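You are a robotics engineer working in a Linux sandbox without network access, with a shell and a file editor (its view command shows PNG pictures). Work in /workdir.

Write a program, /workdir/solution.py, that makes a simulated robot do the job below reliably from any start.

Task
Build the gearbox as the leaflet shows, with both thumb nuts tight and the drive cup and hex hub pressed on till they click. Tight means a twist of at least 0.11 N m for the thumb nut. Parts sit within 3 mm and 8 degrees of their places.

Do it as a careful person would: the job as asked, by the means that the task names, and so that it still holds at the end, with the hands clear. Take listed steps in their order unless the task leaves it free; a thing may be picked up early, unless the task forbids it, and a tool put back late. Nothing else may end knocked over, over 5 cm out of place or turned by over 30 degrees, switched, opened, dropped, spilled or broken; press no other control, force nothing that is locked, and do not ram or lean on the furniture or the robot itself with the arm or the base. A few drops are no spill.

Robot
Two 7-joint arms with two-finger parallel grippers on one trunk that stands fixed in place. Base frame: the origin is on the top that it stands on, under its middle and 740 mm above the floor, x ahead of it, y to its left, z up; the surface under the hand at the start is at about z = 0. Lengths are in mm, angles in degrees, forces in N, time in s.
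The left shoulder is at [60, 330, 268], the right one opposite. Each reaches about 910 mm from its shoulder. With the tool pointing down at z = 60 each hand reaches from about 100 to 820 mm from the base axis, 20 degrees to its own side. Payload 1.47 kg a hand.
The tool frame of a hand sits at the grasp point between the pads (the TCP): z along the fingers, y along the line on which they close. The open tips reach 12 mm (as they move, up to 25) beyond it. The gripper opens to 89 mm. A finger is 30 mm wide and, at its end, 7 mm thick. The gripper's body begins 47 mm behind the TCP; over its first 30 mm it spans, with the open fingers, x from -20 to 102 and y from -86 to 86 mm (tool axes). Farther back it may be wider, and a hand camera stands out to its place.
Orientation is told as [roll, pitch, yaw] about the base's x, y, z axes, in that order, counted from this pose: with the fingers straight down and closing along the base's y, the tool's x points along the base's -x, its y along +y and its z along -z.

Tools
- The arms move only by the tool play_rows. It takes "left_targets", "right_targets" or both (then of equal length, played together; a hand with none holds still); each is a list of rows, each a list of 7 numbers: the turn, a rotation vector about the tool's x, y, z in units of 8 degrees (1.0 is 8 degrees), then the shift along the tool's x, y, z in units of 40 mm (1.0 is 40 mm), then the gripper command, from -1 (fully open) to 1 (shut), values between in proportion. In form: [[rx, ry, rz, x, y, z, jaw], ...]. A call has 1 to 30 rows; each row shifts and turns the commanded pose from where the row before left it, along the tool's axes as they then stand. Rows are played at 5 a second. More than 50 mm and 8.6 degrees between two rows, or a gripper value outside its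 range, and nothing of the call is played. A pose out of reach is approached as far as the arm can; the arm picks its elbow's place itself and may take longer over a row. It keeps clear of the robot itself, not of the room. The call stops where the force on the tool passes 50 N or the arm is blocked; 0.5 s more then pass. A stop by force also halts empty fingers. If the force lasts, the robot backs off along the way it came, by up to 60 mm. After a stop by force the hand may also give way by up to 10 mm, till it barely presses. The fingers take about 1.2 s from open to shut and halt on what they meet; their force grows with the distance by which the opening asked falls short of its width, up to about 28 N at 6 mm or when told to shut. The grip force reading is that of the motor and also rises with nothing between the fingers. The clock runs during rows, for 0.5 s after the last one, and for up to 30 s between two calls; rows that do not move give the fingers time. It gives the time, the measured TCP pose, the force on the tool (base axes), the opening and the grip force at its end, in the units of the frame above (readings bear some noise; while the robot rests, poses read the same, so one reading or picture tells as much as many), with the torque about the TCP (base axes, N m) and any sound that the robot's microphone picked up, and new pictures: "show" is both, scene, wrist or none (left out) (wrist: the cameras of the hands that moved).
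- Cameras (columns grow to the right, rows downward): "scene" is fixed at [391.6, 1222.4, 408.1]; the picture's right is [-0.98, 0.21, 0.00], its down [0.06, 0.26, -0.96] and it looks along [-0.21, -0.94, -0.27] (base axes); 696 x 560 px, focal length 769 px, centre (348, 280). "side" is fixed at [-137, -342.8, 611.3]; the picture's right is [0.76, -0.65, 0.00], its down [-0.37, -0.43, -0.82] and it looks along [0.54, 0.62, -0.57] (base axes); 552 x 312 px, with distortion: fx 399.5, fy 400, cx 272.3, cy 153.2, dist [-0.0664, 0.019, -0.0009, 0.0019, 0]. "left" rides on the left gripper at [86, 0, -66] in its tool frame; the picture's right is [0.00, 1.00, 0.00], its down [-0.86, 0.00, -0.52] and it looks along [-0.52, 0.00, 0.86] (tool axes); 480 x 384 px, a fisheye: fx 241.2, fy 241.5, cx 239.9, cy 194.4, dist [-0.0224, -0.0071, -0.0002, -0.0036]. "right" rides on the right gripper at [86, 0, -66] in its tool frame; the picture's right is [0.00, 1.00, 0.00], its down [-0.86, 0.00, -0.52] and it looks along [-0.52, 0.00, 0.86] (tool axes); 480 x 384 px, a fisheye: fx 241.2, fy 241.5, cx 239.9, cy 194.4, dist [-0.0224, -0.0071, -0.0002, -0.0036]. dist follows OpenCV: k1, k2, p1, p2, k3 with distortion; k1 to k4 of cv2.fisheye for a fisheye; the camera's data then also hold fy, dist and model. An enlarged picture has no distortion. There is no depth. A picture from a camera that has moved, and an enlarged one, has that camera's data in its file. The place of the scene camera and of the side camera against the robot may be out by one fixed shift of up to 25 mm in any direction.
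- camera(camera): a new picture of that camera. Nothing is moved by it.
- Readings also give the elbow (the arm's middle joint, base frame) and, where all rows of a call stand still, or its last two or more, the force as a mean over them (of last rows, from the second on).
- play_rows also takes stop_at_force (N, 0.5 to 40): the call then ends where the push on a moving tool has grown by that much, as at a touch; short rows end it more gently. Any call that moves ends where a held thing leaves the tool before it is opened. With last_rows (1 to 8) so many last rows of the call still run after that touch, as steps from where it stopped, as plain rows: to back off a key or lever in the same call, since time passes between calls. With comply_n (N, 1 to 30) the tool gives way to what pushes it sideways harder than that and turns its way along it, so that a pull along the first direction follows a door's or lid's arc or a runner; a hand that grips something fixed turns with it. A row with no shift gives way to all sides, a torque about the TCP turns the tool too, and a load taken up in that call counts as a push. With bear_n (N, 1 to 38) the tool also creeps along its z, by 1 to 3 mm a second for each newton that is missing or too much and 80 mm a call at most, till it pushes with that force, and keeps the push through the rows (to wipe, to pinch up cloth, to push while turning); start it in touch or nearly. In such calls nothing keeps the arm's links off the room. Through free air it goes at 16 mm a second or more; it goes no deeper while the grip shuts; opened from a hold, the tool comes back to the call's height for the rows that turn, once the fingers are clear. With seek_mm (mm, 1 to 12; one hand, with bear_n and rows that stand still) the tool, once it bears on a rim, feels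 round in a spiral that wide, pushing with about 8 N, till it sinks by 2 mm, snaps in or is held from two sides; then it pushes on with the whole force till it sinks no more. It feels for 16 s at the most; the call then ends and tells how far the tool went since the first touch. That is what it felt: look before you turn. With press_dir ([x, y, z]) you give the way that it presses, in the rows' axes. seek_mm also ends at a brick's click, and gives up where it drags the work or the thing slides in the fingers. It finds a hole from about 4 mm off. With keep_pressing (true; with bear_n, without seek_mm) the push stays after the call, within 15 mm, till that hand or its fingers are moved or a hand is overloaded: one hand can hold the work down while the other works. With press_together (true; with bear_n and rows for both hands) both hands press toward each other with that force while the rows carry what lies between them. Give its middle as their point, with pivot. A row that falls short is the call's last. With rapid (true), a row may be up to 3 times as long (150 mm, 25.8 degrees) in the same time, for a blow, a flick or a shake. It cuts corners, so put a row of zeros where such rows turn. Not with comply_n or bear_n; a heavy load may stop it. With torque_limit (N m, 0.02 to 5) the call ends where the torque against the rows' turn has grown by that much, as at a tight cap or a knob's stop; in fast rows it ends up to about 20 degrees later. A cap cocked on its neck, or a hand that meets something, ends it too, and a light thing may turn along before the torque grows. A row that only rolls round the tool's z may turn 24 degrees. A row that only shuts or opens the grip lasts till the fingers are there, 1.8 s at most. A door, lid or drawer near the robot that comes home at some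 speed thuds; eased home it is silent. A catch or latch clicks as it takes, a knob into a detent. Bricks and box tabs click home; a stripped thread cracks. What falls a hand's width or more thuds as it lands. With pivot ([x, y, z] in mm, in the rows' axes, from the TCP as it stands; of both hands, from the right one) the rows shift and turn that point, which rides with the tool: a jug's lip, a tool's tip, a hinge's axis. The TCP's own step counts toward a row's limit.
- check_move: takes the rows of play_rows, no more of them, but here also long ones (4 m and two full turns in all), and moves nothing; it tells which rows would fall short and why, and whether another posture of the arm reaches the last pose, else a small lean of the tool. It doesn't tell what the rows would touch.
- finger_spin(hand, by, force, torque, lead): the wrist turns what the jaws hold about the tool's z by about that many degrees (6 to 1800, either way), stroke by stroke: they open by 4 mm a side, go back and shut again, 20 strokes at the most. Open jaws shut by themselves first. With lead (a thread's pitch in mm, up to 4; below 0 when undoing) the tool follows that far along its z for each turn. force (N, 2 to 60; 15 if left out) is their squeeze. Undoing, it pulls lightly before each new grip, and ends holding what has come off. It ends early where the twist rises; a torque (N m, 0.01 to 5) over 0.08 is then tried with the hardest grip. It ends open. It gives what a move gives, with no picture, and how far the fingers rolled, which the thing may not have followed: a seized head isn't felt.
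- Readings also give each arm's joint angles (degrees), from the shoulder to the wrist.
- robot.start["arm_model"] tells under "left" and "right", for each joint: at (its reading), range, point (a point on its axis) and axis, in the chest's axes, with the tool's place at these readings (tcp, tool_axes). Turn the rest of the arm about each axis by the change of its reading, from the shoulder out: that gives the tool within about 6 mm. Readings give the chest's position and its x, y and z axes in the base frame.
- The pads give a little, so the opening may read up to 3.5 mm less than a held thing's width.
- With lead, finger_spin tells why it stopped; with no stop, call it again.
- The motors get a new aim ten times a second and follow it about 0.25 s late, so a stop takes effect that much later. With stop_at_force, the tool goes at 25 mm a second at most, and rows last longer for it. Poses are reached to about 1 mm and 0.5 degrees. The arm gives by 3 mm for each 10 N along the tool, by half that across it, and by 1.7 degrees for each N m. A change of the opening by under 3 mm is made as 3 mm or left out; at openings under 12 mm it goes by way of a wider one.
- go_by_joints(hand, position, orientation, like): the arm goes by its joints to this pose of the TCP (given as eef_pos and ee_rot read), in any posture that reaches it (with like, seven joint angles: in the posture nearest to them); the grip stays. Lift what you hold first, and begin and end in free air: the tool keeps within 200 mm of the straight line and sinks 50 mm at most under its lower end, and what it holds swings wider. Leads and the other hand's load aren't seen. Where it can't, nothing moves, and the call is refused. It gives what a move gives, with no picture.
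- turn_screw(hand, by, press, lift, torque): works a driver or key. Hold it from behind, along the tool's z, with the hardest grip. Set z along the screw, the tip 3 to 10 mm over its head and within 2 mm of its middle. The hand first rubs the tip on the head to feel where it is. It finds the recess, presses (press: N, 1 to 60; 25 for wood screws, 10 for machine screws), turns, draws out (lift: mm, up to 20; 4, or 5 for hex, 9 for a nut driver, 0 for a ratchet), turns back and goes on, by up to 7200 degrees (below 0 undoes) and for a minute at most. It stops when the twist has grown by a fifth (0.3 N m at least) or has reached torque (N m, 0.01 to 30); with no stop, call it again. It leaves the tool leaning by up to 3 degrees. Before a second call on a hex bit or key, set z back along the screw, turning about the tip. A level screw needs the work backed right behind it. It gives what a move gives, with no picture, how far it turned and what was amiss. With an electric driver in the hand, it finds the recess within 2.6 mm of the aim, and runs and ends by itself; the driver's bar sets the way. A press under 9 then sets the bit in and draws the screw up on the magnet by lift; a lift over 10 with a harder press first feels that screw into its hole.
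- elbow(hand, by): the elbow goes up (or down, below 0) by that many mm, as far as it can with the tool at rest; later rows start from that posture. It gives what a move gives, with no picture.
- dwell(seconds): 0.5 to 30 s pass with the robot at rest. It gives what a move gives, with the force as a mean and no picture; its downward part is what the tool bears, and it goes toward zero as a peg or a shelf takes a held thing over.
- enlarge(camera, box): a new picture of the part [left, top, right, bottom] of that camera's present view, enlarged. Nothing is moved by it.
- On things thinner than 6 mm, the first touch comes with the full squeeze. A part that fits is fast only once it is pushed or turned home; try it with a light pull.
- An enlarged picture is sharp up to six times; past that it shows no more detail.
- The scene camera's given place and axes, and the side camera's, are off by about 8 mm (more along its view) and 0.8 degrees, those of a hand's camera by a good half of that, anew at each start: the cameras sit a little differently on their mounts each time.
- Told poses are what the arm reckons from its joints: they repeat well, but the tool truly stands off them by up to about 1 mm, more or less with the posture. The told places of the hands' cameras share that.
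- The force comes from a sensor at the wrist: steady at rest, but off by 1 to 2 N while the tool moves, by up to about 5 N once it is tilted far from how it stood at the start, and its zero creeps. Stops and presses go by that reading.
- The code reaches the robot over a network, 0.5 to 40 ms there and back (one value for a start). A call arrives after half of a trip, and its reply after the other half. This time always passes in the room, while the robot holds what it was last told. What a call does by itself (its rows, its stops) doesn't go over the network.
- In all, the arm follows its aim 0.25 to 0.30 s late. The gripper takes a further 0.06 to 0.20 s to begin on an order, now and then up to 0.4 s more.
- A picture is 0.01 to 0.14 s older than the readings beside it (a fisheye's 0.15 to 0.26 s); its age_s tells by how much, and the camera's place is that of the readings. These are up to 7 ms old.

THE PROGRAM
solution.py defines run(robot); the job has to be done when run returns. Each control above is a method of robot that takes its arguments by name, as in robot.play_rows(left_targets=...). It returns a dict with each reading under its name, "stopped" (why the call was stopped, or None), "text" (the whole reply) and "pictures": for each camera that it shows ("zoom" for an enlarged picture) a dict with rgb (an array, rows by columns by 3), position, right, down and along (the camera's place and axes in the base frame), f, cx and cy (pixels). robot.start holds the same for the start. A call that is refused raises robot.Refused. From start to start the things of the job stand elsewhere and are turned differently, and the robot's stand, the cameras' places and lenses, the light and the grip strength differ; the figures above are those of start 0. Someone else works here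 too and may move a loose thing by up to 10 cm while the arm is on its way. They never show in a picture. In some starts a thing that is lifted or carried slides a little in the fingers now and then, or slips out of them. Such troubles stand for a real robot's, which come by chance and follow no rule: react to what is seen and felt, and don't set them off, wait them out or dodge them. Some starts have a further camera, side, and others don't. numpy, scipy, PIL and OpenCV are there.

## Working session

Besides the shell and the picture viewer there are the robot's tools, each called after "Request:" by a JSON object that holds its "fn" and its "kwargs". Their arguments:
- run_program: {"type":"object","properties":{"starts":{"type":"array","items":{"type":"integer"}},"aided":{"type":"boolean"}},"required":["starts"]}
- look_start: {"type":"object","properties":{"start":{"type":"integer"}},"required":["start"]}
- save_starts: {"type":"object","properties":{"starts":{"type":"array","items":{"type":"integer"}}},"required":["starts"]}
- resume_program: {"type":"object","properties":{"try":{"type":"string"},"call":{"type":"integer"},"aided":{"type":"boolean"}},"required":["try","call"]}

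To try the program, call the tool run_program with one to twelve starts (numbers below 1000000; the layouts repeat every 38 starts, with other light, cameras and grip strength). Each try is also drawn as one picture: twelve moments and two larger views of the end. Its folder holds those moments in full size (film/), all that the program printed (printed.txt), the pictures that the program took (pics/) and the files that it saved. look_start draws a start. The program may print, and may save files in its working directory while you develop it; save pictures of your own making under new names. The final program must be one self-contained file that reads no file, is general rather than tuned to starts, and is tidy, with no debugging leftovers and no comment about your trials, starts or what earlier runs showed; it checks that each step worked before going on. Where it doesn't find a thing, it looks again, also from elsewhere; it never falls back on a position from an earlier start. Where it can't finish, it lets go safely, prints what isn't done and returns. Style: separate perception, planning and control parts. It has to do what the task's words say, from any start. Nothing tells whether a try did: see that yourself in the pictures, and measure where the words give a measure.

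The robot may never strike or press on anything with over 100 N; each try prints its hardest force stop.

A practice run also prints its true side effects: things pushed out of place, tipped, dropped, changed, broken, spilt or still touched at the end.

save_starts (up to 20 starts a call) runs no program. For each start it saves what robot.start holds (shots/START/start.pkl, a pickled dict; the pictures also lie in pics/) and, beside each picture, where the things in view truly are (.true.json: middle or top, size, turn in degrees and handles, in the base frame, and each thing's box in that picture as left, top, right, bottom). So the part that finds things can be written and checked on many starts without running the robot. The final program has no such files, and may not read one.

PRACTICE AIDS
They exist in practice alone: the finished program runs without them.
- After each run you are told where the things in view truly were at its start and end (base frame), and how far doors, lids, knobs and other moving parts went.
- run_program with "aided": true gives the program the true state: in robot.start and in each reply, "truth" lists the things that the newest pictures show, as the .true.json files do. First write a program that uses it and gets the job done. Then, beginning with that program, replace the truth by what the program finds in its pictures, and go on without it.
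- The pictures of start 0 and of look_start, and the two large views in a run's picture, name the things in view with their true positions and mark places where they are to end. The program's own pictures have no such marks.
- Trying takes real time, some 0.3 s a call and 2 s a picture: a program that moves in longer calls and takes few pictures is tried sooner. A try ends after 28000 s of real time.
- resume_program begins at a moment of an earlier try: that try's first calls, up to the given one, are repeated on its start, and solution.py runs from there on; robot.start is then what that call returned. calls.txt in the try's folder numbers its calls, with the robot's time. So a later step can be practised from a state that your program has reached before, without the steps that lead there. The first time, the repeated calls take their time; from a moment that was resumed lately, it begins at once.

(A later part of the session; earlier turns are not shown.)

```bash
cd /workdir && cat src/00_head.py src/10_solids.py src/17_body.py
```

```text
"""Assembles the gearbox of the leaflet with a two-armed robot.

The file has five parts: geometry, the kit's shapes, perception, planning and control, and
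ends with the job itself. Lengths are in mm, angles in degrees, forces in N.
"""
import itertools
import re
from dataclasses import dataclass, field, replace
from functools import cache, cached_property, partial, reduce

import cv2
import numpy as np
from scipy import ndimage
from scipy.optimize import least_squares
from scipy.spatial.distance import cdist
from scipy.spatial.transform import Rotation

HANDS = ("left", "right")
UP = np.array([0.0, 0.0, 1.0])


class Failed(Exception):
    """A step did not work; the message tells what was seen or felt."""


class Balked(Failed):
    """Something went wrong at this pose of a hand; if joints are given, the robot refused to take them."""

    def __init__(self, message, hand, tool, joints=None):
        super().__init__(message)
        self.hand, self.tool, self.joints = hand, tool, joints


class Lost(Failed):
    """A part is not where it was: it was moved, or it left the fingers."""

    def __init__(self, message, near):
        super().__init__(message)
        self.near = near


# ======================================================================================
# Geometry: poses are 4 x 4 matrices
# ======================================================================================

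def pose(position=(0, 0, 0), rotation=None):
    matrix = np.eye(4)
    matrix[:3, 3] = position
    if rotation is not None:
        matrix[:3, :3] = rotation
    return matrix


def shift(x=0.0, y=0.0, z=0.0):
    return pose((x, y, z))


def turn(axes, angles):
    return pose(rotation=Rotation.from_euler(axes, angles, degrees=True).as_matrix())


def nudge(six):
    """The pose given by a shift and a rotation vector."""
    return pose(six[:3], Rotation.from_rotvec(six[3:], degrees=True).as_matrix())


def six_of(matrix):
    return np.r_[matrix[:3, 3], Rotation.from_matrix(matrix[:3, :3]).as_rotvec(degrees=True)]


def inverse(matrix):
    rotation = matrix[:3, :3].T
    return pose(-rotation @ matrix[:3, 3], rotation)


def apply(matrix, points):
    return np.asarray(points, float) @ matrix[:3, :3].T + matrix[:3, 3]


def unit(vectors):
    vectors = np.asarray(vectors, float)
    return vectors / np.maximum(np.linalg.norm(vectors, axis=-1, keepdims=True), 1e-12)


def distance(a, b):
    return float(np.linalg.norm(np.subtract(a, b)))


def wrap(angle, period=360.0):
    return (angle + period / 2) % period - period / 2


def heading(vector):
    return float(np.degrees(np.arctan2(vector[1], vector[0])))


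def angle_between(a, b):
    return float(np.degrees(np.arccos(np.clip(unit(a) @ unit(b), -1, 1))))


def tilt_of(matrix):
    return angle_between(matrix[:3, 2], UP)


def turn_onto(a, b):
    """The smallest rotation matrix that takes direction a to direction b."""
    axis = np.cross(a, b)
    if np.linalg.norm(axis) < 1e-9:
        axis = np.cross(a, (0.6, 0.8, 0.0))
    return Rotation.from_rotvec(unit(axis) * angle_between(a, b), degrees=True).as_matrix()


TOOL_DOWN = pose(rotation=np.diag([-1.0, 1.0, -1.0]))


def leaning(yaw, tilt=0.0):
    """The tool turned to this yaw and leaning; with a positive tilt its camera goes lower."""
    return turn("yz", (-tilt, yaw)) @ TOOL_DOWN


def tool_pose(position, orientation):
    """The tool's pose from a position and the roll, pitch and yaw that the robot tells."""
    return pose(position) @ turn("xyz", orientation) @ TOOL_DOWN


def orientation_of(tool):
    return Rotation.from_matrix((tool @ TOOL_DOWN)[:3, :3]).as_euler("xyz", degrees=True)


# ======================================================================================
# The kit: shapes, colours, and the order of assembly
# ======================================================================================

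class Column:
    """An upright solid, round or with any outline, with bevels at its foot and its top.

    As a hole, its bevels flare outward. Unless it is drawn, its edges are not looked for.
    """

    def __init__(self, section, foot, top, bevels=(0.0, 0.0), at=(0.0, 0.0), drawn=True):
        self.foot, self.top, self.bevels, self.drawn = foot, top, bevels, drawn
        self.at = np.array(at, float)
        self.corners = None if np.isscalar(section) else np.array(section, float)
        self.radius = float(section if self.corners is None else np.hypot(*self.corners.T).max())

    @cached_property
    def table(self):
        """The signed distance to the outline on a grid, the grid's half size and its cell."""
        half = np.abs(self.corners).max(axis=0) + 2
        cell = max(0.1, half.max() / 500)
        grid = np.zeros((2 * half[::-1] / cell).astype(int) + 2, np.uint8)
        cv2.fillPoly(grid, [np.round((self.corners + half) / cell * 16).astype(np.int32)], 1, shift=4)
        inside = cv2.distanceTransform(grid, cv2.DIST_L2, 5)
        outside = cv2.distanceTransform(1 - grid, cv2.DIST_L2, 5)
        return (inside - outside - grid) * cell, half, cell

    def inset(self, points):
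        """How far these points lie inside the section."""
        x, y = points[..., 0] - self.at[0], points[..., 1] - self.at[1]
        if self.corners is None:
            return self.radius - np.sqrt(x * x + y * y)
        table, half, cell = self.table
        near_x, near_y = np.clip(x, -half[0], half[0]), np.clip(y, -half[1], half[1])
        inset = table[((near_y + half[1]) / cell + 0.5).astype(int),
                      ((near_x + half[0]) / cell + 0.5).astype(int)]
        beyond = np.sqrt((x - near_x) ** 2 + (y - near_y) ** 2)
        return np.sign(inset) * np.sqrt(inset ** 2 + beyond ** 2 - 1.7 * inset * beyond)

    def depth(self, points, hole=False):
        """How far these points lie inside the column."""
        inset = self.inset(points)
        ends = []
        for bevel, within in zip(self.bevels, (points[..., 2] - self.foot, self.top - points[..., 2])):
            if hole and bevel:
                inset = np.maximum(inset, (inset + bevel - within) * 0.7)
                within = within + 1.0
            elif bevel:
                within = np.minimum(within, (inset + within - bevel) * 0.7)
            ends.append(within)
        return np.minimum(inset, np.minimum(*ends))

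    def gap(self, points):
        """How far these points lie from the column; negative inside."""
        beside = -self.inset(points)
        beyond = np.maximum(self.foot - points[..., 2], points[..., 2] - self.top)
        return (np.sqrt(np.maximum(beside, 0) ** 2 + np.maximum(beyond, 0) ** 2)
                + np.minimum(np.maximum(beside, beyond), 0))

    def rim(self, height, inward=0.0, spacing=0.8):
        """Points round the section at this height, with their tangents."""
        if self.corners is None:
            outward = polygon(max(24, int(2 * np.pi * self.radius / spacing)), 1.0)
            xy = outward * self.radius
        else:
            sides = np.roll(self.corners, -1, axis=0) - self.corners
            counts = np.maximum(1, np.linalg.norm(sides, axis=1) / (1.5 * spacing)).astype(int)
            side = np.repeat(np.arange(len(sides)), counts)
            share = np.concatenate([(np.arange(n) + 0.5) / n for n in counts])
            xy = self.corners[side] + sides[side] * share[:, None]
            outward = unit(sides[side, ::-1] * (1, -1))
        xy = xy + self.at - inward * outward
        return np.c_[xy, np.full(len(xy), height), -outward[:, 1], outward[:, 0], 0 * xy[:, 0]]

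    def edges(self, hole=False):
        rims = []
        for end, bevel, way in zip((self.foot, self.top), self.bevels, (1, -1)):
            rims.append(self.rim(end, -bevel if hole else bevel))
            if bevel >= 0.7:
                rims.append(self.rim(end + way * bevel))
        return np.vstack(rims)

    def contours(self, eye):
        """Points on the two lines along which the wall turns away from the eye."""
        toward = eye[:2] - self.at
        away = np.hypot(*toward)
        if away < 1.05 * self.radius or not self.drawn:
            return np.empty((0, 6))
        if self.corners is None:
            angles = np.arctan2(toward[1], toward[0]) + np.arccos(self.radius / away) * np.array([-1, 1])
            sides = self.radius * np.c_[np.cos(angles), np.sin(angles)]
        else:
            bearing = self.corners @ (toward[1], -toward[0]) / ((toward - self.corners) @ toward)
            sides = self.corners[[bearing.argmin(), bearing.argmax()]]
        spacing = 0.7 / max(away / distance(eye, np.r_[self.at, self.top]), 0.3)
        return np.vstack([upright_line(self.at + side, self.foot + self.bevels[0] + 0.4,
                                       self.top - self.bevels[1], spacing) for side in sides])


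class Shape:
    """A part as columns less holes, in its own frame, with z up as it is built in."""

    def __init__(self, solids, holes=(), marks=()):
        self.solids, self.holes, self.marks = solids, holes, marks
        self.hull = np.vstack([solid.rim(z, spacing=3.0)[:, :3] for solid in solids
                               for z in (solid.foot, solid.top)])
        self.middle = (self.hull.min(axis=0) + self.hull.max(axis=0)) / 2
        self.size = float(np.linalg.norm(self.hull - self.middle, axis=1).max())

    @cached_property
    def edges(self):
        edges = np.vstack([solid.edges() for solid in self.solids if solid.drawn]
                          + [hole.edges(hole=True) for hole in self.holes] + list(self.marks))
        return edges[np.abs(self.depth(edges[:, :3])) < 0.4]

    def depth(self, points):
        """How far these points lie inside the part; negative outside."""
        depth = reduce(np.maximum, [solid.depth(points) for solid in self.solids])
        return reduce(np.minimum, [-hole.depth(points, hole=True) for hole in self.holes], depth)

    def gap(self, points):
        """How far these points lie from the part, its holes taken as filled."""
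        return reduce(np.minimum, [solid.gap(points) for solid in self.solids])

    def hides(self, points, eye, margin=-0.08):
        """Which of these points the part hides from the eye."""
        way = unit(eye - points)
        closest = np.sum((self.middle - points) * way, axis=1)
        passes = np.linalg.norm(points + way * np.maximum(closest, 0)[:, None] - self.middle,
                                axis=1) < self.size + 1
        hidden = np.zeros(len(points), bool)
        steps = np.r_[0.35, 0.7, 1.2, 2, 3, np.arange(4.5, 2 * self.size, max(2, self.size / 25))]
        first = np.maximum(closest[passes] - self.size, 0)
        samples = points[passes, None] + way[passes, None] * (first[:, None] + steps)[..., None]
        hidden[passes] = (self.depth(samples) > -margin).any(axis=1)
        return hidden

    def seen_edges(self, eye, every=1):
        """The edge points, with tangents, that show from the eye."""
        edges = np.vstack([self.edges] + [solid.contours(eye) for solid in self.solids])[::every]
        return edges[~self.hides(edges[:, :3], eye)]


class Stack(Shape):
    """Upright parts built together. A member is a shape, its offset, and whether it is drawn."""

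    def __init__(self, members):
        self.members = members
        super().__init__([Column(solid.radius if solid.corners is None else solid.corners,
                                 solid.foot + at[2], solid.top + at[2], at=solid.at + at[:2])
                          for shape, at, _ in members for solid in shape.solids])

    def depth(self, points):
        return np.max([shape.depth(points - at) for shape, at, _ in self.members], axis=0)

    def hides(self, points, eye, margin=-0.08):
        return np.any([shape.hides(points - at, eye - at, margin) for shape, at, _ in self.members],
                      axis=0)

    def seen_edges(self, eye, every=1):
        seen = []
        for member in (member for member in self.members if member[2]):
            edges = member[0].seen_edges(eye - member[1], every) + np.r_[member[1], 0, 0, 0]
            for shape, at, _ in (other for other in self.members if other is not member):
                edges = edges[~shape.hides(edges[:, :3] - at, eye - at)]
            seen.append(edges)
        return np.vstack(seen)


class Block:
    """A box along the axes, between two corners."""

    def __init__(self, low, high):
        self.middle, self.half = np.add(low, high) / 2, np.subtract(high, low) / 2
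        self.size = float(np.linalg.norm(self.half))

    def gap(self, points):
        beyond = np.abs(points - self.middle) - self.half
        return np.linalg.norm(np.maximum(beyond, 0), axis=-1) + np.minimum(beyond.max(axis=-1), 0)


class Balls:
    """Balls, each with the margin that it is to keep; centres may hold many placings of them."""

    def __init__(self, centres, radii, margins):
        self.centres, self.radii, self.margins = centres, radii, margins

    def __add__(self, other):
        return Balls(np.concatenate([self.centres, other.centres], axis=-2),
                     np.r_[self.radii, other.radii], np.r_[self.margins, other.margins])

    def at(self, poses):
        placed = self.centres @ np.swapaxes(poses[..., :3, :3], -1, -2) + poses[..., None, :3, 3]
        return Balls(placed, self.radii, self.margins)

    @cached_property
    def middle(self):
        return self.centres.reshape(-1, 3).mean(axis=0)

    @cached_property
    def size(self):
        return float((np.linalg.norm(self.centres - self.middle, axis=-1) + self.radii).max())

    def gap(self, points):
        return (cdist(points, self.centres.reshape(-1, 3)) - self.radii).min(axis=1)


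@dataclass(eq=False)
class Obstacle:
    """A shape at a pose, which may truly stand off by its slack."""
    shape: object
    pose: np.ndarray = field(default_factory=pose)
    slack: float = 0.0

    def gap(self, points, exact_within):
        """How far these points lie from it; farther than exact_within, at least how far."""
        local = apply(inverse(self.pose), points)
        gap = np.linalg.norm(local - self.shape.middle, axis=-1) - self.shape.size
        near = gap < exact_within + self.slack
        if near.any():
            gap[near] = self.shape.gap(local[near])
        return gap - self.slack


def ring(radius, height):
    return Column(radius, height, height).rim(height)


def upright_line(xy, foot, top, spacing=0.7):
    heights = np.arange(foot, top, spacing)
    line = np.tile([*xy, 0, 0, 0, 1.0], (len(heights), 1))
    line[:, 2] = heights
    return line


def polygon(sides, radius):
    angles = np.arange(sides) * 2 * np.pi / sides
    return np.c_[radius * np.cos(angles), radius * np.sin(angles)]


def box(x, y):
    return np.array([(-x, -y), (x, -y), (x, y), (-x, y)], float)


def hull_of(circles):
    """The outline drawn tight round circles (x, y, radius)."""
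    points = np.vstack([polygon(48, radius) + (x, y) for x, y, radius in circles])
    return cv2.convexHull(points.astype(np.float32))[:, 0]


def rounded_box(x, y, radius):
    return hull_of([(*corner, radius) for corner in box(x - radius, y - radius)])


def toothed(teeth, module=1.25):
    """A gear's outline, with one tooth on the x axis."""
    pitch = teeth * module / 2
    flank = [(pitch - 1.25 * module, 0.9), (pitch, 0.72), (pitch + 0.95 * module, 0.3)]
    tooth = [(r, -w) for r, w in flank] + [(r, w) for r, w in flank[::-1]]
    polar = np.array([(r, 2 * np.pi * k / teeth + w * module / r)
                      for k in range(teeth) for r, w in tooth])
    return polar[:, :1] * np.c_[np.cos(polar[:, 1]), np.sin(polar[:, 1])]


# ======================================================================================
# The robot's body
# ======================================================================================

OPEN = 88.8
LINK_RADIUS, SHOULDER_ROOM = 62.0, 34.0
JOINT_MARGINS = (10, 10, 10, 3, 10, 10, 8)
PAD_HALF_WIDTH, PAD_LENGTH = 15.0, 36.0
FINGER = Shape([Column(box(16, 3.5), 0, 42, at=(0, 3.5)), Column(box(8, 3.5), 8.5, 50, at=(0, 10))])
TRUNK = [Obstacle(Shape([Column(55, 0, 85)]), slack=3), Obstacle(Block((-105, -35, 80), (62, 35, 120)), slack=3),
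         Obstacle(Block((-200, -35, 120), (25, 35, 700)), slack=3)]
ARM_STAND = Shape([Column(rounded_box(80, 65, 55), 0, 93), Column(48, 93, 160), Column(66, 160, 330),
                   Column(box(32, 24), 0, 75, at=(-70, 0))])


def tip_reach(width):
    """How far the fingertips stand beyond the TCP at this opening."""
    return np.sqrt(55.0 ** 2 - (width / 2 - 8.9) ** 2) - 30.04


def fingers(tool, width):
    """Both fingers, each as a shape with its pose."""
    finger = shift(0, -width / 2, tip_reach(width)) @ turn("x", 180)
    return [(FINGER, tool @ turn("z", side) @ finger) for side in (0, 180)]


@cache
def hand_balls(opening, closing_to=None):
    """Balls that fill the hand, in the tool's frame, with the tips as far out as they will come."""
    tip, pad = tip_reach(opening if closing_to is None else closing_to), opening / 2
    finger = ([(x, pad + y, tip - 1, 1, 1) for x in (-14, 14) for y in (1, 6)]
              + [(x, pad + 3.5, tip - z, 3.5, 1) for x in (-11.5, -4, 4, 11.5) for z in (3.5, 11, 22, 36)]
              + [(x, pad + 9.5, tip - z, 4, 1) for x in (-4, 4) for z in (12.5, 22, 32)]
              + [(0, pad + 12, tip - 52, 17, 2), (0, 37 + 0.33 * opening, -45, 20, 4),
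                 (0, 22, -72, 30, 4), (0, 16, -105, 38, 5), (0, 16, -135, 38, 5)])
    camera = [(92, 0, -68, 22, 5), (70, 0, -95, 10, 5), (50, 0, -120, 10, 5)]
    wrist = [(-46, 0, -95, 24, 5), (0, 0, -170, 45, 8), (0, 0, -210, 45, 8), (0, 0, -247, 45, 8)]
    rows = np.vstack([finger, np.multiply(finger, (1, -1, 1, 1, 1)), camera, wrist])
    return Balls(rows[:, :3], rows[:, 3], rows[:, 4])


class Kinematics:
    """Forward and inverse kinematics of one arm, for many postures at once."""

    def __init__(self, model, chest):
        self.zero = np.array(model["at"], float)
        self.low, self.high = np.array(model["range"], float).T + np.outer((1, -1), JOINT_MARGINS)
        self.points = np.array(model["point"], float) + chest
        self.axes = unit(model["axis"])
        tool_axes = Rotation.from_matrix(np.array(model["tool_axes"]).T).as_matrix()
        self.tool = pose(np.array(model["tcp"]) + chest, tool_axes)
        self.shoulder = self.points[0]
        self.sense = np.sign(self.axes[0, 2])
        self.skew = np.array([np.cross(np.eye(3), axis) for axis in self.axes])
        self.stand = Obstacle(ARM_STAND, shift(*self.shoulder[:2]), 2.0)

    def forward(self, joints):
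        """Gives the tool's poses, and each joint's point and axis."""
        change = np.radians(np.atleast_2d(joints) - self.zero)
        count = len(change)
        rotation, offset = np.tile(np.eye(3), (count, 1, 1)), np.zeros((count, 3))
        points, axes = np.empty((count, 7, 3)), np.empty((count, 7, 3))
        for i, skew in enumerate(self.skew):
            points[:, i] = rotation @ self.points[i] + offset
            axes[:, i] = rotation @ self.axes[i]
            angle = change[:, i, None, None]
            rotation = rotation @ (np.eye(3) + np.sin(angle) * skew + (1 - np.cos(angle)) * (skew @ skew))
            offset = points[:, i] - rotation @ self.points[i]
        motion = np.tile(np.eye(4), (count, 1, 1))
        motion[:, :3, :3], motion[:, :3, 3] = rotation, offset
        return motion @ self.tool, points, axes

    def solve(self, tools, seeds=None):
        """Joint angles for these tool poses, and which of them are well within the arm's range.

        The elbow stays as in the seeds, or upright, unless the last joint would pass its end.
        """
        joints, solved = self.converge(tools, self.elbow_up(tools) if seeds is None else seeds, 2)
        for swivel, side in itertools.product((0, 60, -60), (1, -1)):
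            cramped = np.flatnonzero(~solved & (np.abs(joints[:, 6]) > self.high[6]))
            if len(cramped):
                swung = joints[cramped] + (-swivel, 0, swivel, 0, 0, 0, 0)
                swung[:, 6] = side * np.sign((joints if seeds is None else np.array(seeds))[cramped, 6]) * (self.high[6] - 1)
                swung, better = self.converge(tools[cramped], swung, 6)
                joints[cramped[better]], solved[cramped[better]] = swung[better], True
        return joints, solved

    def converge(self, tools, seeds, fixed):
        """Newton's method from these seeds, with one joint held still."""
        joints = np.array(seeds, float)
        free, lever = np.delete(np.arange(7), fixed), 200.0
        miss = np.full(len(joints), np.inf)
        busy = np.arange(len(joints))
        for _ in range(20):
            if not len(busy):
                break
            now, points, axes = self.forward(joints[busy])
            twist = Rotation.from_matrix(tools[busy, :3, :3] @ now[:, :3, :3].transpose(0, 2, 1)).as_rotvec()
            error = np.c_[tools[busy, :3, 3] - now[:, :3, 3], lever * twist]
            miss[busy] = np.linalg.norm(error, axis=1)
            jacobian = np.concatenate([np.cross(axes, now[:, None, :3, 3] - points), lever * axes], axis=2)[:, free]
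            normal = jacobian @ jacobian.transpose(0, 2, 1) + 25.0 * np.eye(6)
            step = np.degrees(np.linalg.solve(normal, jacobian @ error[..., None])[..., 0])
            joints[busy[:, None], free] += step / np.maximum(1, np.abs(step).max(axis=1, keepdims=True) / 35)
            busy = busy[miss[busy] > 0.2]
        joints[:, ::2] = wrap(joints[:, ::2])
        stretch = np.linalg.norm(self.forward(joints)[1][:, 5] - self.shoulder, axis=1)
        fold = joints[:, 3] + np.minimum(np.abs(joints[:, 4]), 45) / 11
        easy = (self.slack(joints) > 0) & (stretch < 635) & (fold < self.high[3]) & (np.abs(joints[:, 2]) < 110)
        return joints, (miss < 1.0) & easy

    def elbow_up(self, tools):
        """Postures from which to solve for these tool poses."""
        wrist = tools[:, :3, 3] - 247 * tools[:, :3, 2] - self.shoulder
        bearing = np.degrees(np.arctan2(wrist[:, 1], wrist[:, 0]))
        yaw = np.degrees(np.arctan2(-tools[:, 0, 1], tools[:, 1, 1]))
        joints = np.tile([0.0, 10.0, 0.0, 115.0, 0.0, 55.0, 0.0], (len(tools), 1))
        joints[:, 0] = self.sense * bearing
        joints[:, 6] = wrap(self.sense * (bearing - yaw) - 180)
        return joints

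    def slack(self, joints):
        """How far the joint that is nearest to the end of its safe range stands from it."""
        return np.minimum(joints - self.low, self.high - joints).min(axis=-1)

    def links(self, joints):
        """Balls that fill the upper arm, and balls that fill the forearm with the elbow."""
        _, points, axes = self.forward(joints)
        upper = [points[:, 0] + back * self.sense * axes[:, 2] for back in (0, 100, 200)]
        fore = [points[:, 5] - back * self.sense * axes[:, 4] for back in (0, 70, 140, 210, 280)]
        return (Balls(np.stack(upper, axis=1), np.array([100.0, 70, 65]), np.full(3, 10.0)),
                Balls(np.stack(fore + [points[:, 3]], axis=1), np.array([60.0, 50, 50, 50, 55, 80]),
                      np.full(6, 10.0)))

    def body(self, joints, tool, width):
        """The whole arm with its hand, as an obstacle, with the room that the robot keeps round its shoulder."""
        upper, fore = self.links(joints)
        upper = Balls(upper.centres, upper.radii + SHOULDER_ROOM, upper.margins)
        return Obstacle(upper + fore + hand_balls(round(width)).at(tool[None]))
```

```bash
cd /workdir && cat src/40_plan.py
```

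```text
# ======================================================================================
# Planning: holds, postures and routes
# ======================================================================================

LIFT = 75.0
MOST_TILT = 61.0
DROPS = (0.0, 5.0, 11.0)
CORNERS = (0, -12, 12)
NUT_GRIP_HEIGHT, NUT_OPENING = 55.0, 22.0
NO_POSES = np.empty((0, 4, 4))
SPINS = np.array([turn("z", angle) for angle in range(0, 360, 15)])


@dataclass(frozen=True, eq=False)
class Hold:
    """How a part lies in the hand: the tool's pose in the part's frame, and the width gripped."""
    tool: np.ndarray
    width: float
    cost: float = 0.0


@dataclass(eq=False)
class Posture:
    tool: np.ndarray
    joints: np.ndarray


@dataclass(eq=False)
class Stop:
    """Where a hand works on a part, with the posture above from which it comes down."""
    hand: str
    at: Posture
    above: Posture
    opening: float
    cost: float


@dataclass(eq=False)
class Transfer:
    thing: Thing
    hold: Hold
    take: Stop
    cost: float


@dataclass(eq=False)
class Tightening:
    """One hand holds the gearbox; the other rolls through an arc, starting at its stop."""
    holder: Stop
    width: float
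    spinner: Stop
    arc: float
    cost: float


def other_hand(hand):
    return HANDS[hand == HANDS[0]]


def pad_pose(width, tilt, corner, yaw=0.0):
    """The tool's pose when a point near the end of its pads lies at the origin."""
    return leaning(yaw, tilt) @ shift(-corner, 0, 4 - tip_reach(width))


@cache
def holds_of(kind):
    """The ways to grip a part firmly, without a finger or the hand's body running into it."""
    holds = []
    tilts = range(-165, 181, 15) if kind.round else range(-60, 61, 15)
    for section, tilt, corner in itertools.product(kind.sections, tilts, CORNERS):
        axis = upright_line((section.x, 0), section.foot, section.top, 0.25)[:, :3]
        for (rank, height), yaw in itertools.product(enumerate(section.heights), section.yaws):
            tool = shift(section.x, 0, height) @ pad_pose(section.width, tilt, corner, yaw)
            x, _, z = apply(inverse(tool), axis).T
            within = tip_reach(section.width) - z
            touch = 0.25 * np.sum((np.abs(x) <= PAD_HALF_WIDTH) & (within >= 0) & (within <= PAD_LENGTH))
            if touch >= 3.5:
                on_edge = corner != 0 and abs(wrap(tilt, 180)) < 30
                holds.append(Hold(tool, section.width, section.cost + 0.25 * rank + on_edge + 2 / touch))
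    if kind in (CUP, HUB, NUT, BEARING):
        length = kind.shape.hull[:, 2].max()
        holds += [Hold(shift(z=length / 2) @ turn("y", 90) @ pad_pose(length, tilt, corner, yaw), length, 1.5)
                  for tilt, corner, yaw in itertools.product(range(-60, 31, 15), CORNERS, (90, 270))]
    return [hold for hold in holds
            if (kind.plain.gap(hand_balls(hold.width).at(hold.tool).centres) - hand_balls(hold.width).radii).min() > -0.7]


def turns_of(kind, where, step=12):
    """The poses that a part at this pose cannot be told from, as far as gripping it goes.

    Of a part that lies or leans, they are so many spins apart; by default the fingers close on the level.
    """
    if not kind.round:
        return where[None]
    axis = where[:3, 2]
    if abs(axis[2]) > 0.98:
        level = np.diag([1.0, np.sign(axis[2]), np.sign(axis[2])])
        return pose(where[:3, 3], turn_onto(level[2], axis) @ level) @ SPINS
    across = unit(np.cross(UP, axis))
    return pose(where[:3, 3], np.column_stack([np.cross(across, axis), across, axis])) @ SPINS[::step]


def slid(way, length):
    """Shifts at close steps along a straight way."""
    return np.array([pose(each * way) for each in np.linspace(0, length, int(length / 3) + 2)])


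def leans_of(tools):
    return np.degrees(np.arccos(np.clip(-tools[:, 2, 2], -1, 1)))


def lean_cost(leans):
    return (leans / 45) ** 2 + np.clip((leans - 5) / 25, 0, 0.4)


def ranked_holds(kind, starts, goals):
    """The holds with which the tool stays upright enough at both ends, each with its least cost."""
    ranked = []
    for hold in holds_of(kind):
        leans = np.array([leans_of(poses @ hold.tool).min(initial=180) for poses in (starts, goals)])
        if leans.max() <= MOST_TILT:
            ranked.append((hold.cost + lean_cost(leans).sum(), hold))
    return sorted(ranked, key=lambda entry: entry[0])


def leeway(balls, obstacles, most=12):
    """For each placing of the balls: how many margins they keep from the top and each obstacle."""
    gaps = [balls.centres[..., 2]]
    for obstacle in obstacles:
        gaps.append(obstacle.gap(balls.centres, balls.radii + most * balls.margins))
    return np.array([((gap - balls.radii) / balls.margins).min(axis=-1) for gap in gaps])


def crowding(leeways):
    """The cost of coming this near to things; infinite where a margin is not kept."""
    return np.where(leeways.min(axis=0) >= 1, np.sum(1 / np.clip(leeways, 1, 12) - 1 / 12, axis=0), np.inf)


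def effort(joints, goal):
    return float(np.abs((goal - joints) * (1, 1, 1, 1, 0.6, 0.6, 0.4)).max()) / 150


def cheapest(options):
    return min(options, key=lambda option: option.cost, default=None)


class Planner:
    """Finds postures and routes that keep the arms clear of the bench's things and of each other."""

    def __init__(self, arms, bench):
        self.arms, self.bench = arms, bench
        self.hands = list(HANDS)
        self.forgive()

    # ---- the room ----

    def fixtures(self):
        return self.bench.furniture() + self.bench.unknown() + [arm.kinematics.stand for arm in self.arms.values()]

    def obstacles(self, hand, without=None):
        """What is in this hand's way once the other is parked."""
        other = other_hand(hand)
        parked = self.parking(other)
        return (self.fixtures() + self.bench.loose(without)
                + [self.arms[other].kinematics.body(parked.joints, parked.tool, OPEN)])

    def arm_leeway(self, hand, joints, balls, obstacles):
        """The leeway of the forearm, and that of the hand's balls from their own upper arm."""
        kinematics = self.arms[hand].kinematics
        upper, fore = kinematics.links(joints)
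        apart = np.linalg.norm(balls.centres[:, :, None] - upper.centres[:, None], axis=3)
        own = (apart - LINK_RADIUS - balls.radii[:, None]).min(axis=(1, 2)) / 5
        barred = [np.linalg.norm(fore.centres[:, 0] - wrist, axis=1) / 25 for wrist in self.barred[hand]]
        return np.vstack([leeway(fore, [each for each in obstacles if each is not kinematics.stand]), own, *barred])

    def postures(self, hand, tools, balls, obstacles, seeds=None):
        """The joint angles for these tool poses, and their costs."""
        kinematics = self.arms[hand].kinematics
        joints, solved = kinematics.solve(tools, seeds)
        placed = balls.at(tools)
        cost = (crowding(leeway(placed, obstacles)) + crowding(self.arm_leeway(hand, joints, placed, obstacles))
                + 8 / (np.abs(kinematics.slack(joints)) + 10) + np.maximum(20 - np.abs(joints[:, 5]), 0) / 10
                + np.minimum(np.abs(joints[:, 2]) / 5, 2)
                + np.maximum(np.abs(joints[:, 0]) - 65, 0) / 10)
        offs = np.abs(tools[:, None] - np.reshape(self.shunned[hand], (-1, 4, 4))) / (0.4, 0.4, 0.4, 25)
        near, same = ((offs.max(axis=(2, 3)) < share).sum(axis=1) for share in (1, 0.35))
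        return joints, np.where(solved & (same < 2), cost + 3 * near, np.inf)

    def shun(self, hand, tool, refused=None):
        """Makes later plans avoid a pose, and keep the wrist from where these refused joints would have it."""
        if refused is None:
            self.shunned[hand].append(tool)
        else:
            self.barred[hand].append(self.arms[hand].kinematics.links(refused)[1].centres[0, 0])

    def forgive(self):
        self.shunned, self.barred = ({hand: [] for hand in HANDS} for _ in range(2))

    def parking(self, hand):
        """A posture high up and to the arm's own side, where it is out of the other's way."""
        shoulder = self.arms[hand].kinematics.shoulder
        tools = np.array([shift(*shoulder[:2], 350) @ turn("z", bearing * np.sign(shoulder[1])) @ shift(330) @ leaning(180)
                          for bearing in (60, 40, 20, 0, -15)])
        joints, cost = self.postures(hand, tools, hand_balls(OPEN), self.fixtures())
        best = np.argmax(np.r_[np.isfinite(cost[:-1]), True])
        return Posture(tools[best], joints[best])

    # ---- looking ----

    def overview(self, hand):
        """A posture from which the camera sees the bench in front of its arm, up to the leaflets."""
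        kinematics = self.arms[hand].kinematics
        side = np.sign(kinematics.shoulder[1])
        kit = self.bench.heart(self.bench.base)[1] * side if self.bench.base else 290
        tool = shift(400, side * np.clip(kit, 60, 290), 370) @ leaning(180)
        return Posture(tool, kinematics.solve(tool[None])[0][0])

    def base_distance(self, hand):
        return distance(self.bench.base.pose[:2, 3], self.arms[hand].kinematics.shoulder[:2])

    def search_targets(self, near):
        """Points at which to look for a missing part, each with the distance to look from."""
        low, high = self.bench.span or (-300, 300)
        ys = np.linspace(low + 40, high - 40, int(max(high - low, 0) / 260) + 2)
        grid = [np.array([x, y, 0.0]) for x in (140, 400) for y in ys]
        if near is None:
            return [(point, reach) for reach in (400, 330, 440) for point in grid]
        grid.sort(key=lambda point: distance(point, near))
        return [(near * (1, 1, 0), reach) for reach in (290, 230, 400)] + [(point, reach) for reach in (400, 330) for point in grid]

    def lookout(self, hands, target, reach, earlier=()):
        """A hand and a posture from which its camera sees the target, unlike the earlier eyes."""
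        options = []
        for hand in hands:
            arm, obstacles = self.arms[hand], self.obstacles(hand)
            yaws, leans = np.array(list(itertools.product(range(0, 360, 20), (0, -20, 18)))).T
            back = pose(-apply(arm.mount, (0, 0, reach)))
            tools = np.array([pose(target) @ leaning(yaw, lean) @ back for yaw, lean in zip(yaws, leans)])
            joints, costs = self.postures(hand, tools, arm.balls(), obstacles)
            screens = self.bench.furniture() + [each.kinematics.stand for each in self.arms.values()] + obstacles[-1:]
            for k in np.flatnonzero(np.isfinite(costs)):
                eye = (tools[k] @ arm.mount)[:3, 3]
                novelty = min([angle_between(eye - target, other - target) for other in earlier] + [50])
                cost = costs[k] + abs(leans[k]) / 30 + effort(arm.joints, joints[k]) - novelty / 10
                if not in_the_way(screens, eye, target[None])[0]:
                    options.append((cost, hand, Posture(tools[k], joints[k])))
        for _, hand, posture in sorted(options, key=lambda option: option[0])[:6]:
            if self.route(hand, posture, self.obstacles(hand)):
                return hand, posture
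        return None, None

    def vantage(self, stop, aside=0.0):
        """A posture near the one above a stop, from which the camera sees the place past the load."""
        above = stop.above.tool
        back = pose(above[:3, 2] * (1, 1, 0) * LIFT / above[2, 2] * (above[2, 0] < -0.3))
        tools = np.array([back @ above @ shift(0, side) for side in (aside, -aside)])
        joints, cost = self.postures(stop.hand, tools, self.arms[stop.hand].balls(), self.obstacles(stop.hand),
                                     [stop.above.joints] * 2)
        best = cost.argmin()
        return Posture(tools[best], joints[best]) if np.isfinite(cost[best]) else stop.above

    # ---- taking and leaving parts ----

    def stops(self, hand, tools, width, opening, obstacles):
        """Those of these tool poses that the hand can come straight down to."""
        balls = hand_balls(opening, width)
        tools = tools[leans_of(tools) <= MOST_TILT]
        for lift in (0, 7, 16, 30, 50):
            if len(tools):
                tools = tools[leeway(balls.at(shift(z=lift) @ tools), obstacles).min(axis=0) >= 1]
        if not len(tools):
            return []
        raised = shift(z=LIFT) @ tools
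        joints, cost = self.postures(hand, tools, balls, obstacles)
        above, cost_above = self.postures(hand, raised, balls, obstacles, joints)
        cost += 0.3 * cost_above + lean_cost(leans_of(tools)) + 2 * np.maximum(-tools[:, 2, 0] - 0.5, 0)
        return [Stop(hand, Posture(tools[k], joints[k]), Posture(raised[k], above[k]), opening, cost[k])
                for k in np.flatnonzero(np.isfinite(cost) & (np.abs(above - joints) < (70, 40, 70, 40, 40, 40, 40)).all(axis=1))]

    def takes(self, hand, thing, hold):
        """The stops at which the hand gets this hold, with nothing else between its fingers."""
        tools, obstacles = turns_of(thing.kind, thing.pose, 1) @ hold.tool, self.obstacles(hand)
        tools = tools[leeway(hand_balls(hold.width).at(tools), self.bench.loose(thing)).min(axis=0) >= 0.5]
        return (self.stops(hand, tools, hold.width, hold.width + 12, obstacles)
                or [replace(stop, cost=stop.cost + 0.5)
                    for stop in self.stops(hand, tools, hold.width, hold.width + 7, obstacles)])

    def leaves(self, hand, hold, goals, without=None):
        return self.stops(hand, goals @ hold.tool, hold.width, max(hold.width + 7, 16), self.obstacles(hand, without))

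    def nearest(self, stops):
        """The best of these stops, counting the way there."""
        return min(stops, default=None, key=lambda stop: stop.cost + effort(self.arms[stop.hand].joints, stop.above.joints))

    def transfer(self, thing, goals):
        """The best way to take a thing such that the same hand can leave it at one of these poses."""
        options, enough = [], np.inf
        for least, hold in ranked_holds(self.bench.model(thing.kind), turns_of(thing.kind, thing.pose), goals):
            if least > enough:
                break
            for hand in self.hands:
                takes = self.takes(hand, thing, hold)
                leaves = self.leaves(hand, hold, goals, thing) if takes else []
                for take in takes if leaves else ():
                    onward = min(leave.cost + effort(take.above.joints, leave.above.joints) for leave in leaves)
                    cost = hold.cost + take.cost + effort(self.arms[hand].joints, take.above.joints) + onward
                    options.append(Transfer(thing, hold, take, cost))
                    enough = min(enough, max(least + 0.3, cost - 3.0))
        return cheapest(options)

    def way_to(self, goals, things):
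        """How to take one of these things toward these poses, in one go or by way of a rest, if at all."""
        base = self.bench.base.pose[:3, 3]
        things = sorted(things, key=lambda thing: distance(thing.pose[:3, 3], base))
        transfers = itertools.chain(
            (self.transfer(thing, goals) for thing in things),
            (self.transfer(thing, rests) for thing in things
             for rests in self.stages(self.bench.model(thing.kind), goals, thing)))
        return next(filter(None, transfers), None)

    def shove(self, thing):
        """A stop beside a thing, and the push from there that slides it into the open, if there is one."""
        kind, around = self.bench.model(thing.kind), self.fixtures() + self.bench.loose(thing)
        body = Balls(apply(thing.pose, kind.flesh[::len(kind.flesh) // 300 + 1]), 0.0, 1.0)
        slides = []
        for way, length in itertools.product(np.c_[polygon(18, 1.0), np.zeros(18)], (30, 55, 85)):
            rooms = leeway(body.at(slid(way, length)), around, 40)[1:].min(axis=0)
            if rooms.min() > min(rooms[0], 2) - 2 and rooms[-1] > rooms[0] + 4:
                slides.append((length / 8 - min(rooms[-1], 35), way, length))
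        for (_, way, length), hand in itertools.product(sorted(slides, key=lambda slide: slide[0]), self.hands):
            for stop in sorted(self.behind(hand, thing, way), key=lambda stop: stop.cost):
                tools = slid(way, length + 6) @ stop.at.tool
                _, costs = self.postures(hand, tools, hand_balls(0), self.obstacles(hand, thing),
                                         [stop.at.joints] * len(tools))
                if np.isfinite(costs).all():
                    return stop, pose((length + 6) * way)
        return None, None

    def behind(self, hand, thing, way):
        """The stops from which shut fingers can push a thing this way."""
        kind, tools = self.bench.model(thing.kind), []
        low = np.r_[self.bench.heart(thing)[:2], apply(thing.pose, kind.flesh)[:, 2].min() + 8]
        for yaw, (tilt, corner), side in itertools.product(range(0, 360, 90), ((0, 0), (-30, 12), (30, -12)), (0, -7, 7)):
            centred = pose(low + side * np.cross(UP, way)) @ pad_pose(0, tilt, corner, heading(way) + yaw)
            backed = slid(-way, kind.shape.size + 45) @ centred
            clear = leeway(hand_balls(0).at(backed), [Obstacle(kind.plain, thing.pose, 3.0)])[1] >= 1
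            tools += list(backed[clear][:1])
        return self.stops(hand, np.array(tools).reshape(-1, 4, 4), 0, 0, self.obstacles(hand))

    def way_down(self, hand, load, goals):
        """Where to set a load down on its way to these poses."""
        stages = self.stages(load.model, goals)
        if load.kind is BASE:
            stages = itertools.chain([goals], stages)
        if stop := next(filter(None, (self.nearest(self.leaves(hand, load.hold, rests)) for rests in stages)), None):
            return stop
        raise Failed(f"there is no room to set the {load.kind.name} down")

    def stages(self, kind, goals, thing=None):
        """Sets of poses in which to set a part down on its way to the goals; the better sets come first."""
        tilts = sorted(tilt for tilt in kind.rests if not thing or tilt < tilt_of(thing.pose) + 30)
        rests = [self.rests(kind, tilt, thing) for tilt in tilts]
        for poses in itertools.chain((self.handy(kind, each, goals, thing) for each in rests), rests):
            yield from (shift(z=drop) @ poses for drop in DROPS if len(poses))

    def handy(self, kind, rests, goals, thing):
        """Those of these resting poses from which one grip brings a part to one of the goals."""
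        poses = []
        for (_, hold), hand in itertools.product(ranked_holds(kind, rests, goals), self.hands):
            if len(poses) < 12 and self.leaves(hand, hold, goals, thing):
                stops = self.stops(hand, rests @ hold.tool, hold.width, hold.width + 12, self.obstacles(hand, thing))
                poses += [turns_of(kind, stop.at.tool @ inverse(hold.tool))
                          for stop in sorted(stops, key=lambda stop: stop.cost)[:6]]
        return np.vstack(poses + [NO_POSES])

    def pressing(self, seat):
        """The stop at which shut fingertips stand on a cap that is pressed home."""
        top = self.bench.base.pose @ seat.pose(CAP_PRESSED + seat.kind.shape.hull[:, 2].max())
        tools = pose(top[:3, 3]) @ SPINS @ leaning(0) @ shift(z=-tip_reach(0))
        stop = self.nearest([stop for hand in HANDS
                             for stop in self.stops(hand, tools, 0, 0, self.obstacles(hand, self.bench.base))])
        if not stop:
            raise Failed(f"neither hand can press on the {seat.name}")
        return stop

    def seat_goals(self, seat):
        return turns_of(seat.kind, self.bench.base.pose @ seat.pose(seat.enough + 1))

    def free_spots(self, without=None):
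        """Points of the bench that both hands reach, and how much room there is round each."""
        spots = np.array([(x, y, 0.0) for x in range(160, 480, 20) for y in range(-300, 301, 20)])
        away = np.array([np.linalg.norm((spots - arm.kinematics.shoulder)[:, :2], axis=1) for arm in self.arms.values()])
        spots = spots[(away.min(axis=0) > 250) & (away.max(axis=0) < 660)]
        room = np.min([each.gap(spots + 5 * UP, np.inf) for each in self.fixtures() + self.bench.loose(without)], axis=0)
        return spots, room

    def rests(self, kind, tilt, without=None):
        """Poses at a few roomy spots in which a part can be set down at this tilt."""
        spots, room = self.free_spots(without)
        worth = np.minimum(room, kind.shape.size + 70) - np.abs(spots[:, 1]) / 10
        worth[room < kind.shape.size + 8] = -np.inf
        goals = []
        for _ in range(3):
            spot = spots[worth.argmax()]
            if np.isfinite(worth.max()):
                yaws = range(0, 360, 30) if tilt % 180 or not kind.round else (0,)
                goals += [turns_of(kind, kind.resting(tilt, yaw, spot)) for yaw in yaws]
            worth[np.linalg.norm(spots - spot, axis=1) < 70] = -np.inf
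        return np.vstack(goals + [NO_POSES])

    # ---- the thumb nuts ----

    def tightening(self, seat, base, built):
        """How to hold the gearbox at this pose by its other end, and turn the nut of this seat."""
        far = next(other for other in NUTS if other is not seat)
        height, width = (NUT_SEATED + 9, 17.3) if far in built else (NUT_SEATED + 6, 4.9)
        grips = np.array([base @ far.pose(height) @ spin @ pad_pose(width, tilt, -12)
                          for spin in SPINS for tilt in (-60, -50, -35)])
        shut = Stack([(BASE.shape, np.zeros(3), True)]
                     + [(other.kind.plain, other.pose()[:3, 3], True) for other in GEARS + [LID]])
        room = self.fixtures() + self.bench.loose(self.bench.base)
        options = []
        for spinner in HANDS:
            circle = self.circle(spinner, pose((base @ seat.pose(NUT_GRIP_HEIGHT))[:3, 3]), room)
            if circle:
                holders = self.stops(other_hand(spinner), grips, width, width + 14, room + [Obstacle(shut, base)])
                for holder in sorted(holders, key=lambda stop: stop.cost)[:24]:
                    options += self.free_arc(circle, holder, width)
        for option in sorted(options, key=lambda option: option.cost)[:12]:
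            hand, around = option.spinner.hand, room + [Obstacle(shut, base), self.body_at(option.holder)]
            if self.route(hand, option.spinner.above, around, self.parking(hand)):
                return option
        return None

    def body_at(self, stop):
        return self.arms[stop.hand].kinematics.body(stop.at.joints, stop.at.tool, stop.opening)

    def circle(self, hand, centre, obstacles):
        """The stops round a nut, in the order of tightening, over the range of the last joint."""
        tools = np.array([centre @ pad_pose(NUT_OPENING, 0, 0, yaw) for yaw in range(0, 360, 12)])
        stops = [stop for stop in self.stops(hand, tools, NUT_OPENING, NUT_OPENING, obstacles) if abs(stop.at.joints[6]) < 160]
        return sorted(stops, key=lambda stop: stop.at.joints[6] * self.arms[hand].kinematics.sense)

    def free_arc(self, circle, holder, width):
        """The longest run of stops in the circle that keeps clear of the holding arm, if any will do."""
        hand, other = circle[0].hand, [self.body_at(holder)]
        free = np.ones(len(circle), bool)
        for postures in zip(*((stop.at, stop.above) for stop in circle)):
            balls = hand_balls(NUT_OPENING).at(np.array([posture.tool for posture in postures]))
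            joints = np.array([posture.joints for posture in postures])
            free &= np.vstack([leeway(balls, other), self.arm_leeway(hand, joints, balls, other)]).min(axis=0) >= 1
        rolls = np.array([stop.at.joints[6] for stop in circle])[free]
        runs = np.split(np.flatnonzero(free), np.flatnonzero(np.abs(np.diff(rolls)) > 13) + 1)
        run = max(runs, key=len)
        run = run[max(0, len(run) - 23) // 2:][:23]
        if len(run) < 10:
            return []
        first = circle[run[0]]
        return [Tightening(holder, width, first, 12.0 * (len(run) - 1), holder.cost + first.cost + 60 / len(run))]

    def can_tighten(self, base):
        return all(self.tightening(seat, base, NUTS[:k]) for k, seat in enumerate(NUTS))

    def better_places(self):
        """A few free poses for the base at which both hands can work on both nuts."""
        spots, _ = self.free_spots()
        poses = np.array([pose(spot) @ spin for spot in spots for spin in SPINS[:12:2]])
        inner = Balls(np.array([(x, 0, 5.0) for x, _ in LOBES]), np.array(LOBES)[:, 1], None).at(poses)
        room = np.min([(each.gap(inner.centres, 90) - inner.radii).min(axis=1)
                       for each in self.fixtures() + self.bench.loose(self.bench.base)], axis=0)
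        worth = np.minimum(room, 35) - np.abs(poses[:, 1, 3]) / 8 - np.abs(poses[:, 0, 3] - 300) / 10
        roomy = (poses[k] for k in np.argsort(-worth)[:60] if room[k] > 12)
        places = list(itertools.islice(filter(self.can_tighten, roomy), 3))
        if not places:
            raise Failed("there is no free place for the base that both hands reach")
        return np.array(places + [place @ SPINS[12] for place in places])

    # ---- routes ----

    def route(self, hand, goal, obstacles=None, start=None):
        """Postures through which the arm can swing to the goal with what it holds, if there are any.

        From a given start, only the plain routes are tried.
        """
        arm, plain = self.arms[hand], start is not None
        start = start or Posture(arm.tool, arm.joints)
        obstacles = obstacles or self.fixtures() + self.bench.loose() + [self.arms[other_hand(hand)].body()]
        ends = self.route_leeway(hand, np.array([start.joints, goal.joints]), obstacles).min(axis=1)
        ends = np.where(ends > 1, 0.7 * ends, 1.3 * np.minimum(ends, 0) - 1)

        @cache
        def room(a, b):
            least = self.route_leeway(hand, between(a.joints, b.joints), obstacles).min(axis=1)
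            return least[least < ends].min(initial=np.inf)

        first, last = self.raised(hand, start), self.raised(hand, goal)
        middles = self.waypoints(hand, start.joints, goal.joints)
        routes = ([[]] + [[via] for via in first + last] + [list(vias) for vias in zip(first, last)]
                  + [[via] for via in middles] + [[a, via, b] for a, b in zip(first, last) for via in middles])
        detours = ([a, via, b] for via in self.detours(hand, start.joints, goal.joints, obstacles)
                   for a, b in ((start, goal), (first[0], last[0])))
        for wanted, tried in ((3, routes[:10]), (1, routes[:10] if plain else itertools.chain(routes, detours))):
            for vias in tried:
                if all(room(a, b) >= wanted for a, b in itertools.pairwise([start, *vias, goal])):
                    return [via for via in vias if via is not start and via is not goal] + [goal]
        return None

    def route_leeway(self, hand, joints, obstacles):
        arm = self.arms[hand]
        balls = arm.balls().at(arm.kinematics.forward(joints)[0])
        balls = Balls(balls.centres, balls.radii, np.maximum(balls.margins, 3))
        return np.vstack([leeway(balls, obstacles), self.arm_leeway(hand, joints, balls, obstacles)])

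    def raised(self, hand, posture):
        """Postures higher up than this one, the higher ones also nearer to the middle of the reach."""
        kinematics = self.arms[hand].kinematics
        outward = (posture.tool[:3, 3] - kinematics.shoulder) * (1, 1, 0)
        back = unit(outward) * np.clip(400 - np.linalg.norm(outward), -80, 80)
        tools = np.array([pose(share * back + lift * UP) @ posture.tool for share, lift in ((0, 50), (0.5, 110), (1, 200))])
        joints, solved = kinematics.solve(tools, [posture.joints] * len(tools))
        return [Posture(tools[k], joints[k]) if solved[k] else posture for k in range(len(tools))]

    def waypoints(self, hand, start, goal):
        """Upright postures over the bench through which to go round things."""
        kinematics = self.arms[hand].kinematics
        tools = np.array([shift(*kinematics.shoulder[:2], height) @ turn("z", bearing) @ shift(radius) @ leaning(180)
                          for radius, height in ((400, 200), (330, 330))
                          for bearing in ((start[0] + goal[0]) / 2 * kinematics.sense, 0)])
        upright, _ = kinematics.solve(tools)
        joints = np.vstack([np.c_[upright[:, :6], np.full(len(upright), roll)] for roll in (goal[6], start[6], 0)])
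        return [Posture(*each) for each in zip(kinematics.forward(joints)[0], joints)]

    def detours(self, hand, start, goal, obstacles):
        """Roomy postures scattered round the way from one posture to another."""
        kinematics, random = self.arms[hand].kinematics, np.random.default_rng(0)
        joints = start + random.random((400, 1)) * (goal - start) + random.normal(size=(400, 7)) * (25, 15, 5, 15, 5, 15, 60)
        joints = joints[kinematics.slack(joints) > 0]
        joints = joints[self.route_leeway(hand, joints, obstacles).min(axis=0) > 3][:50]
        yield from (Posture(*each) for each in zip(kinematics.forward(joints)[0], joints))


def between(start, goal):
    """Joint angles at close steps from one posture to another."""
    steps = np.abs((goal - start) / (1.5, 1.5, 1.5, 1.5, 3, 3, 6)).max()
    return np.linspace(start, goal, int(steps) + 2)
```

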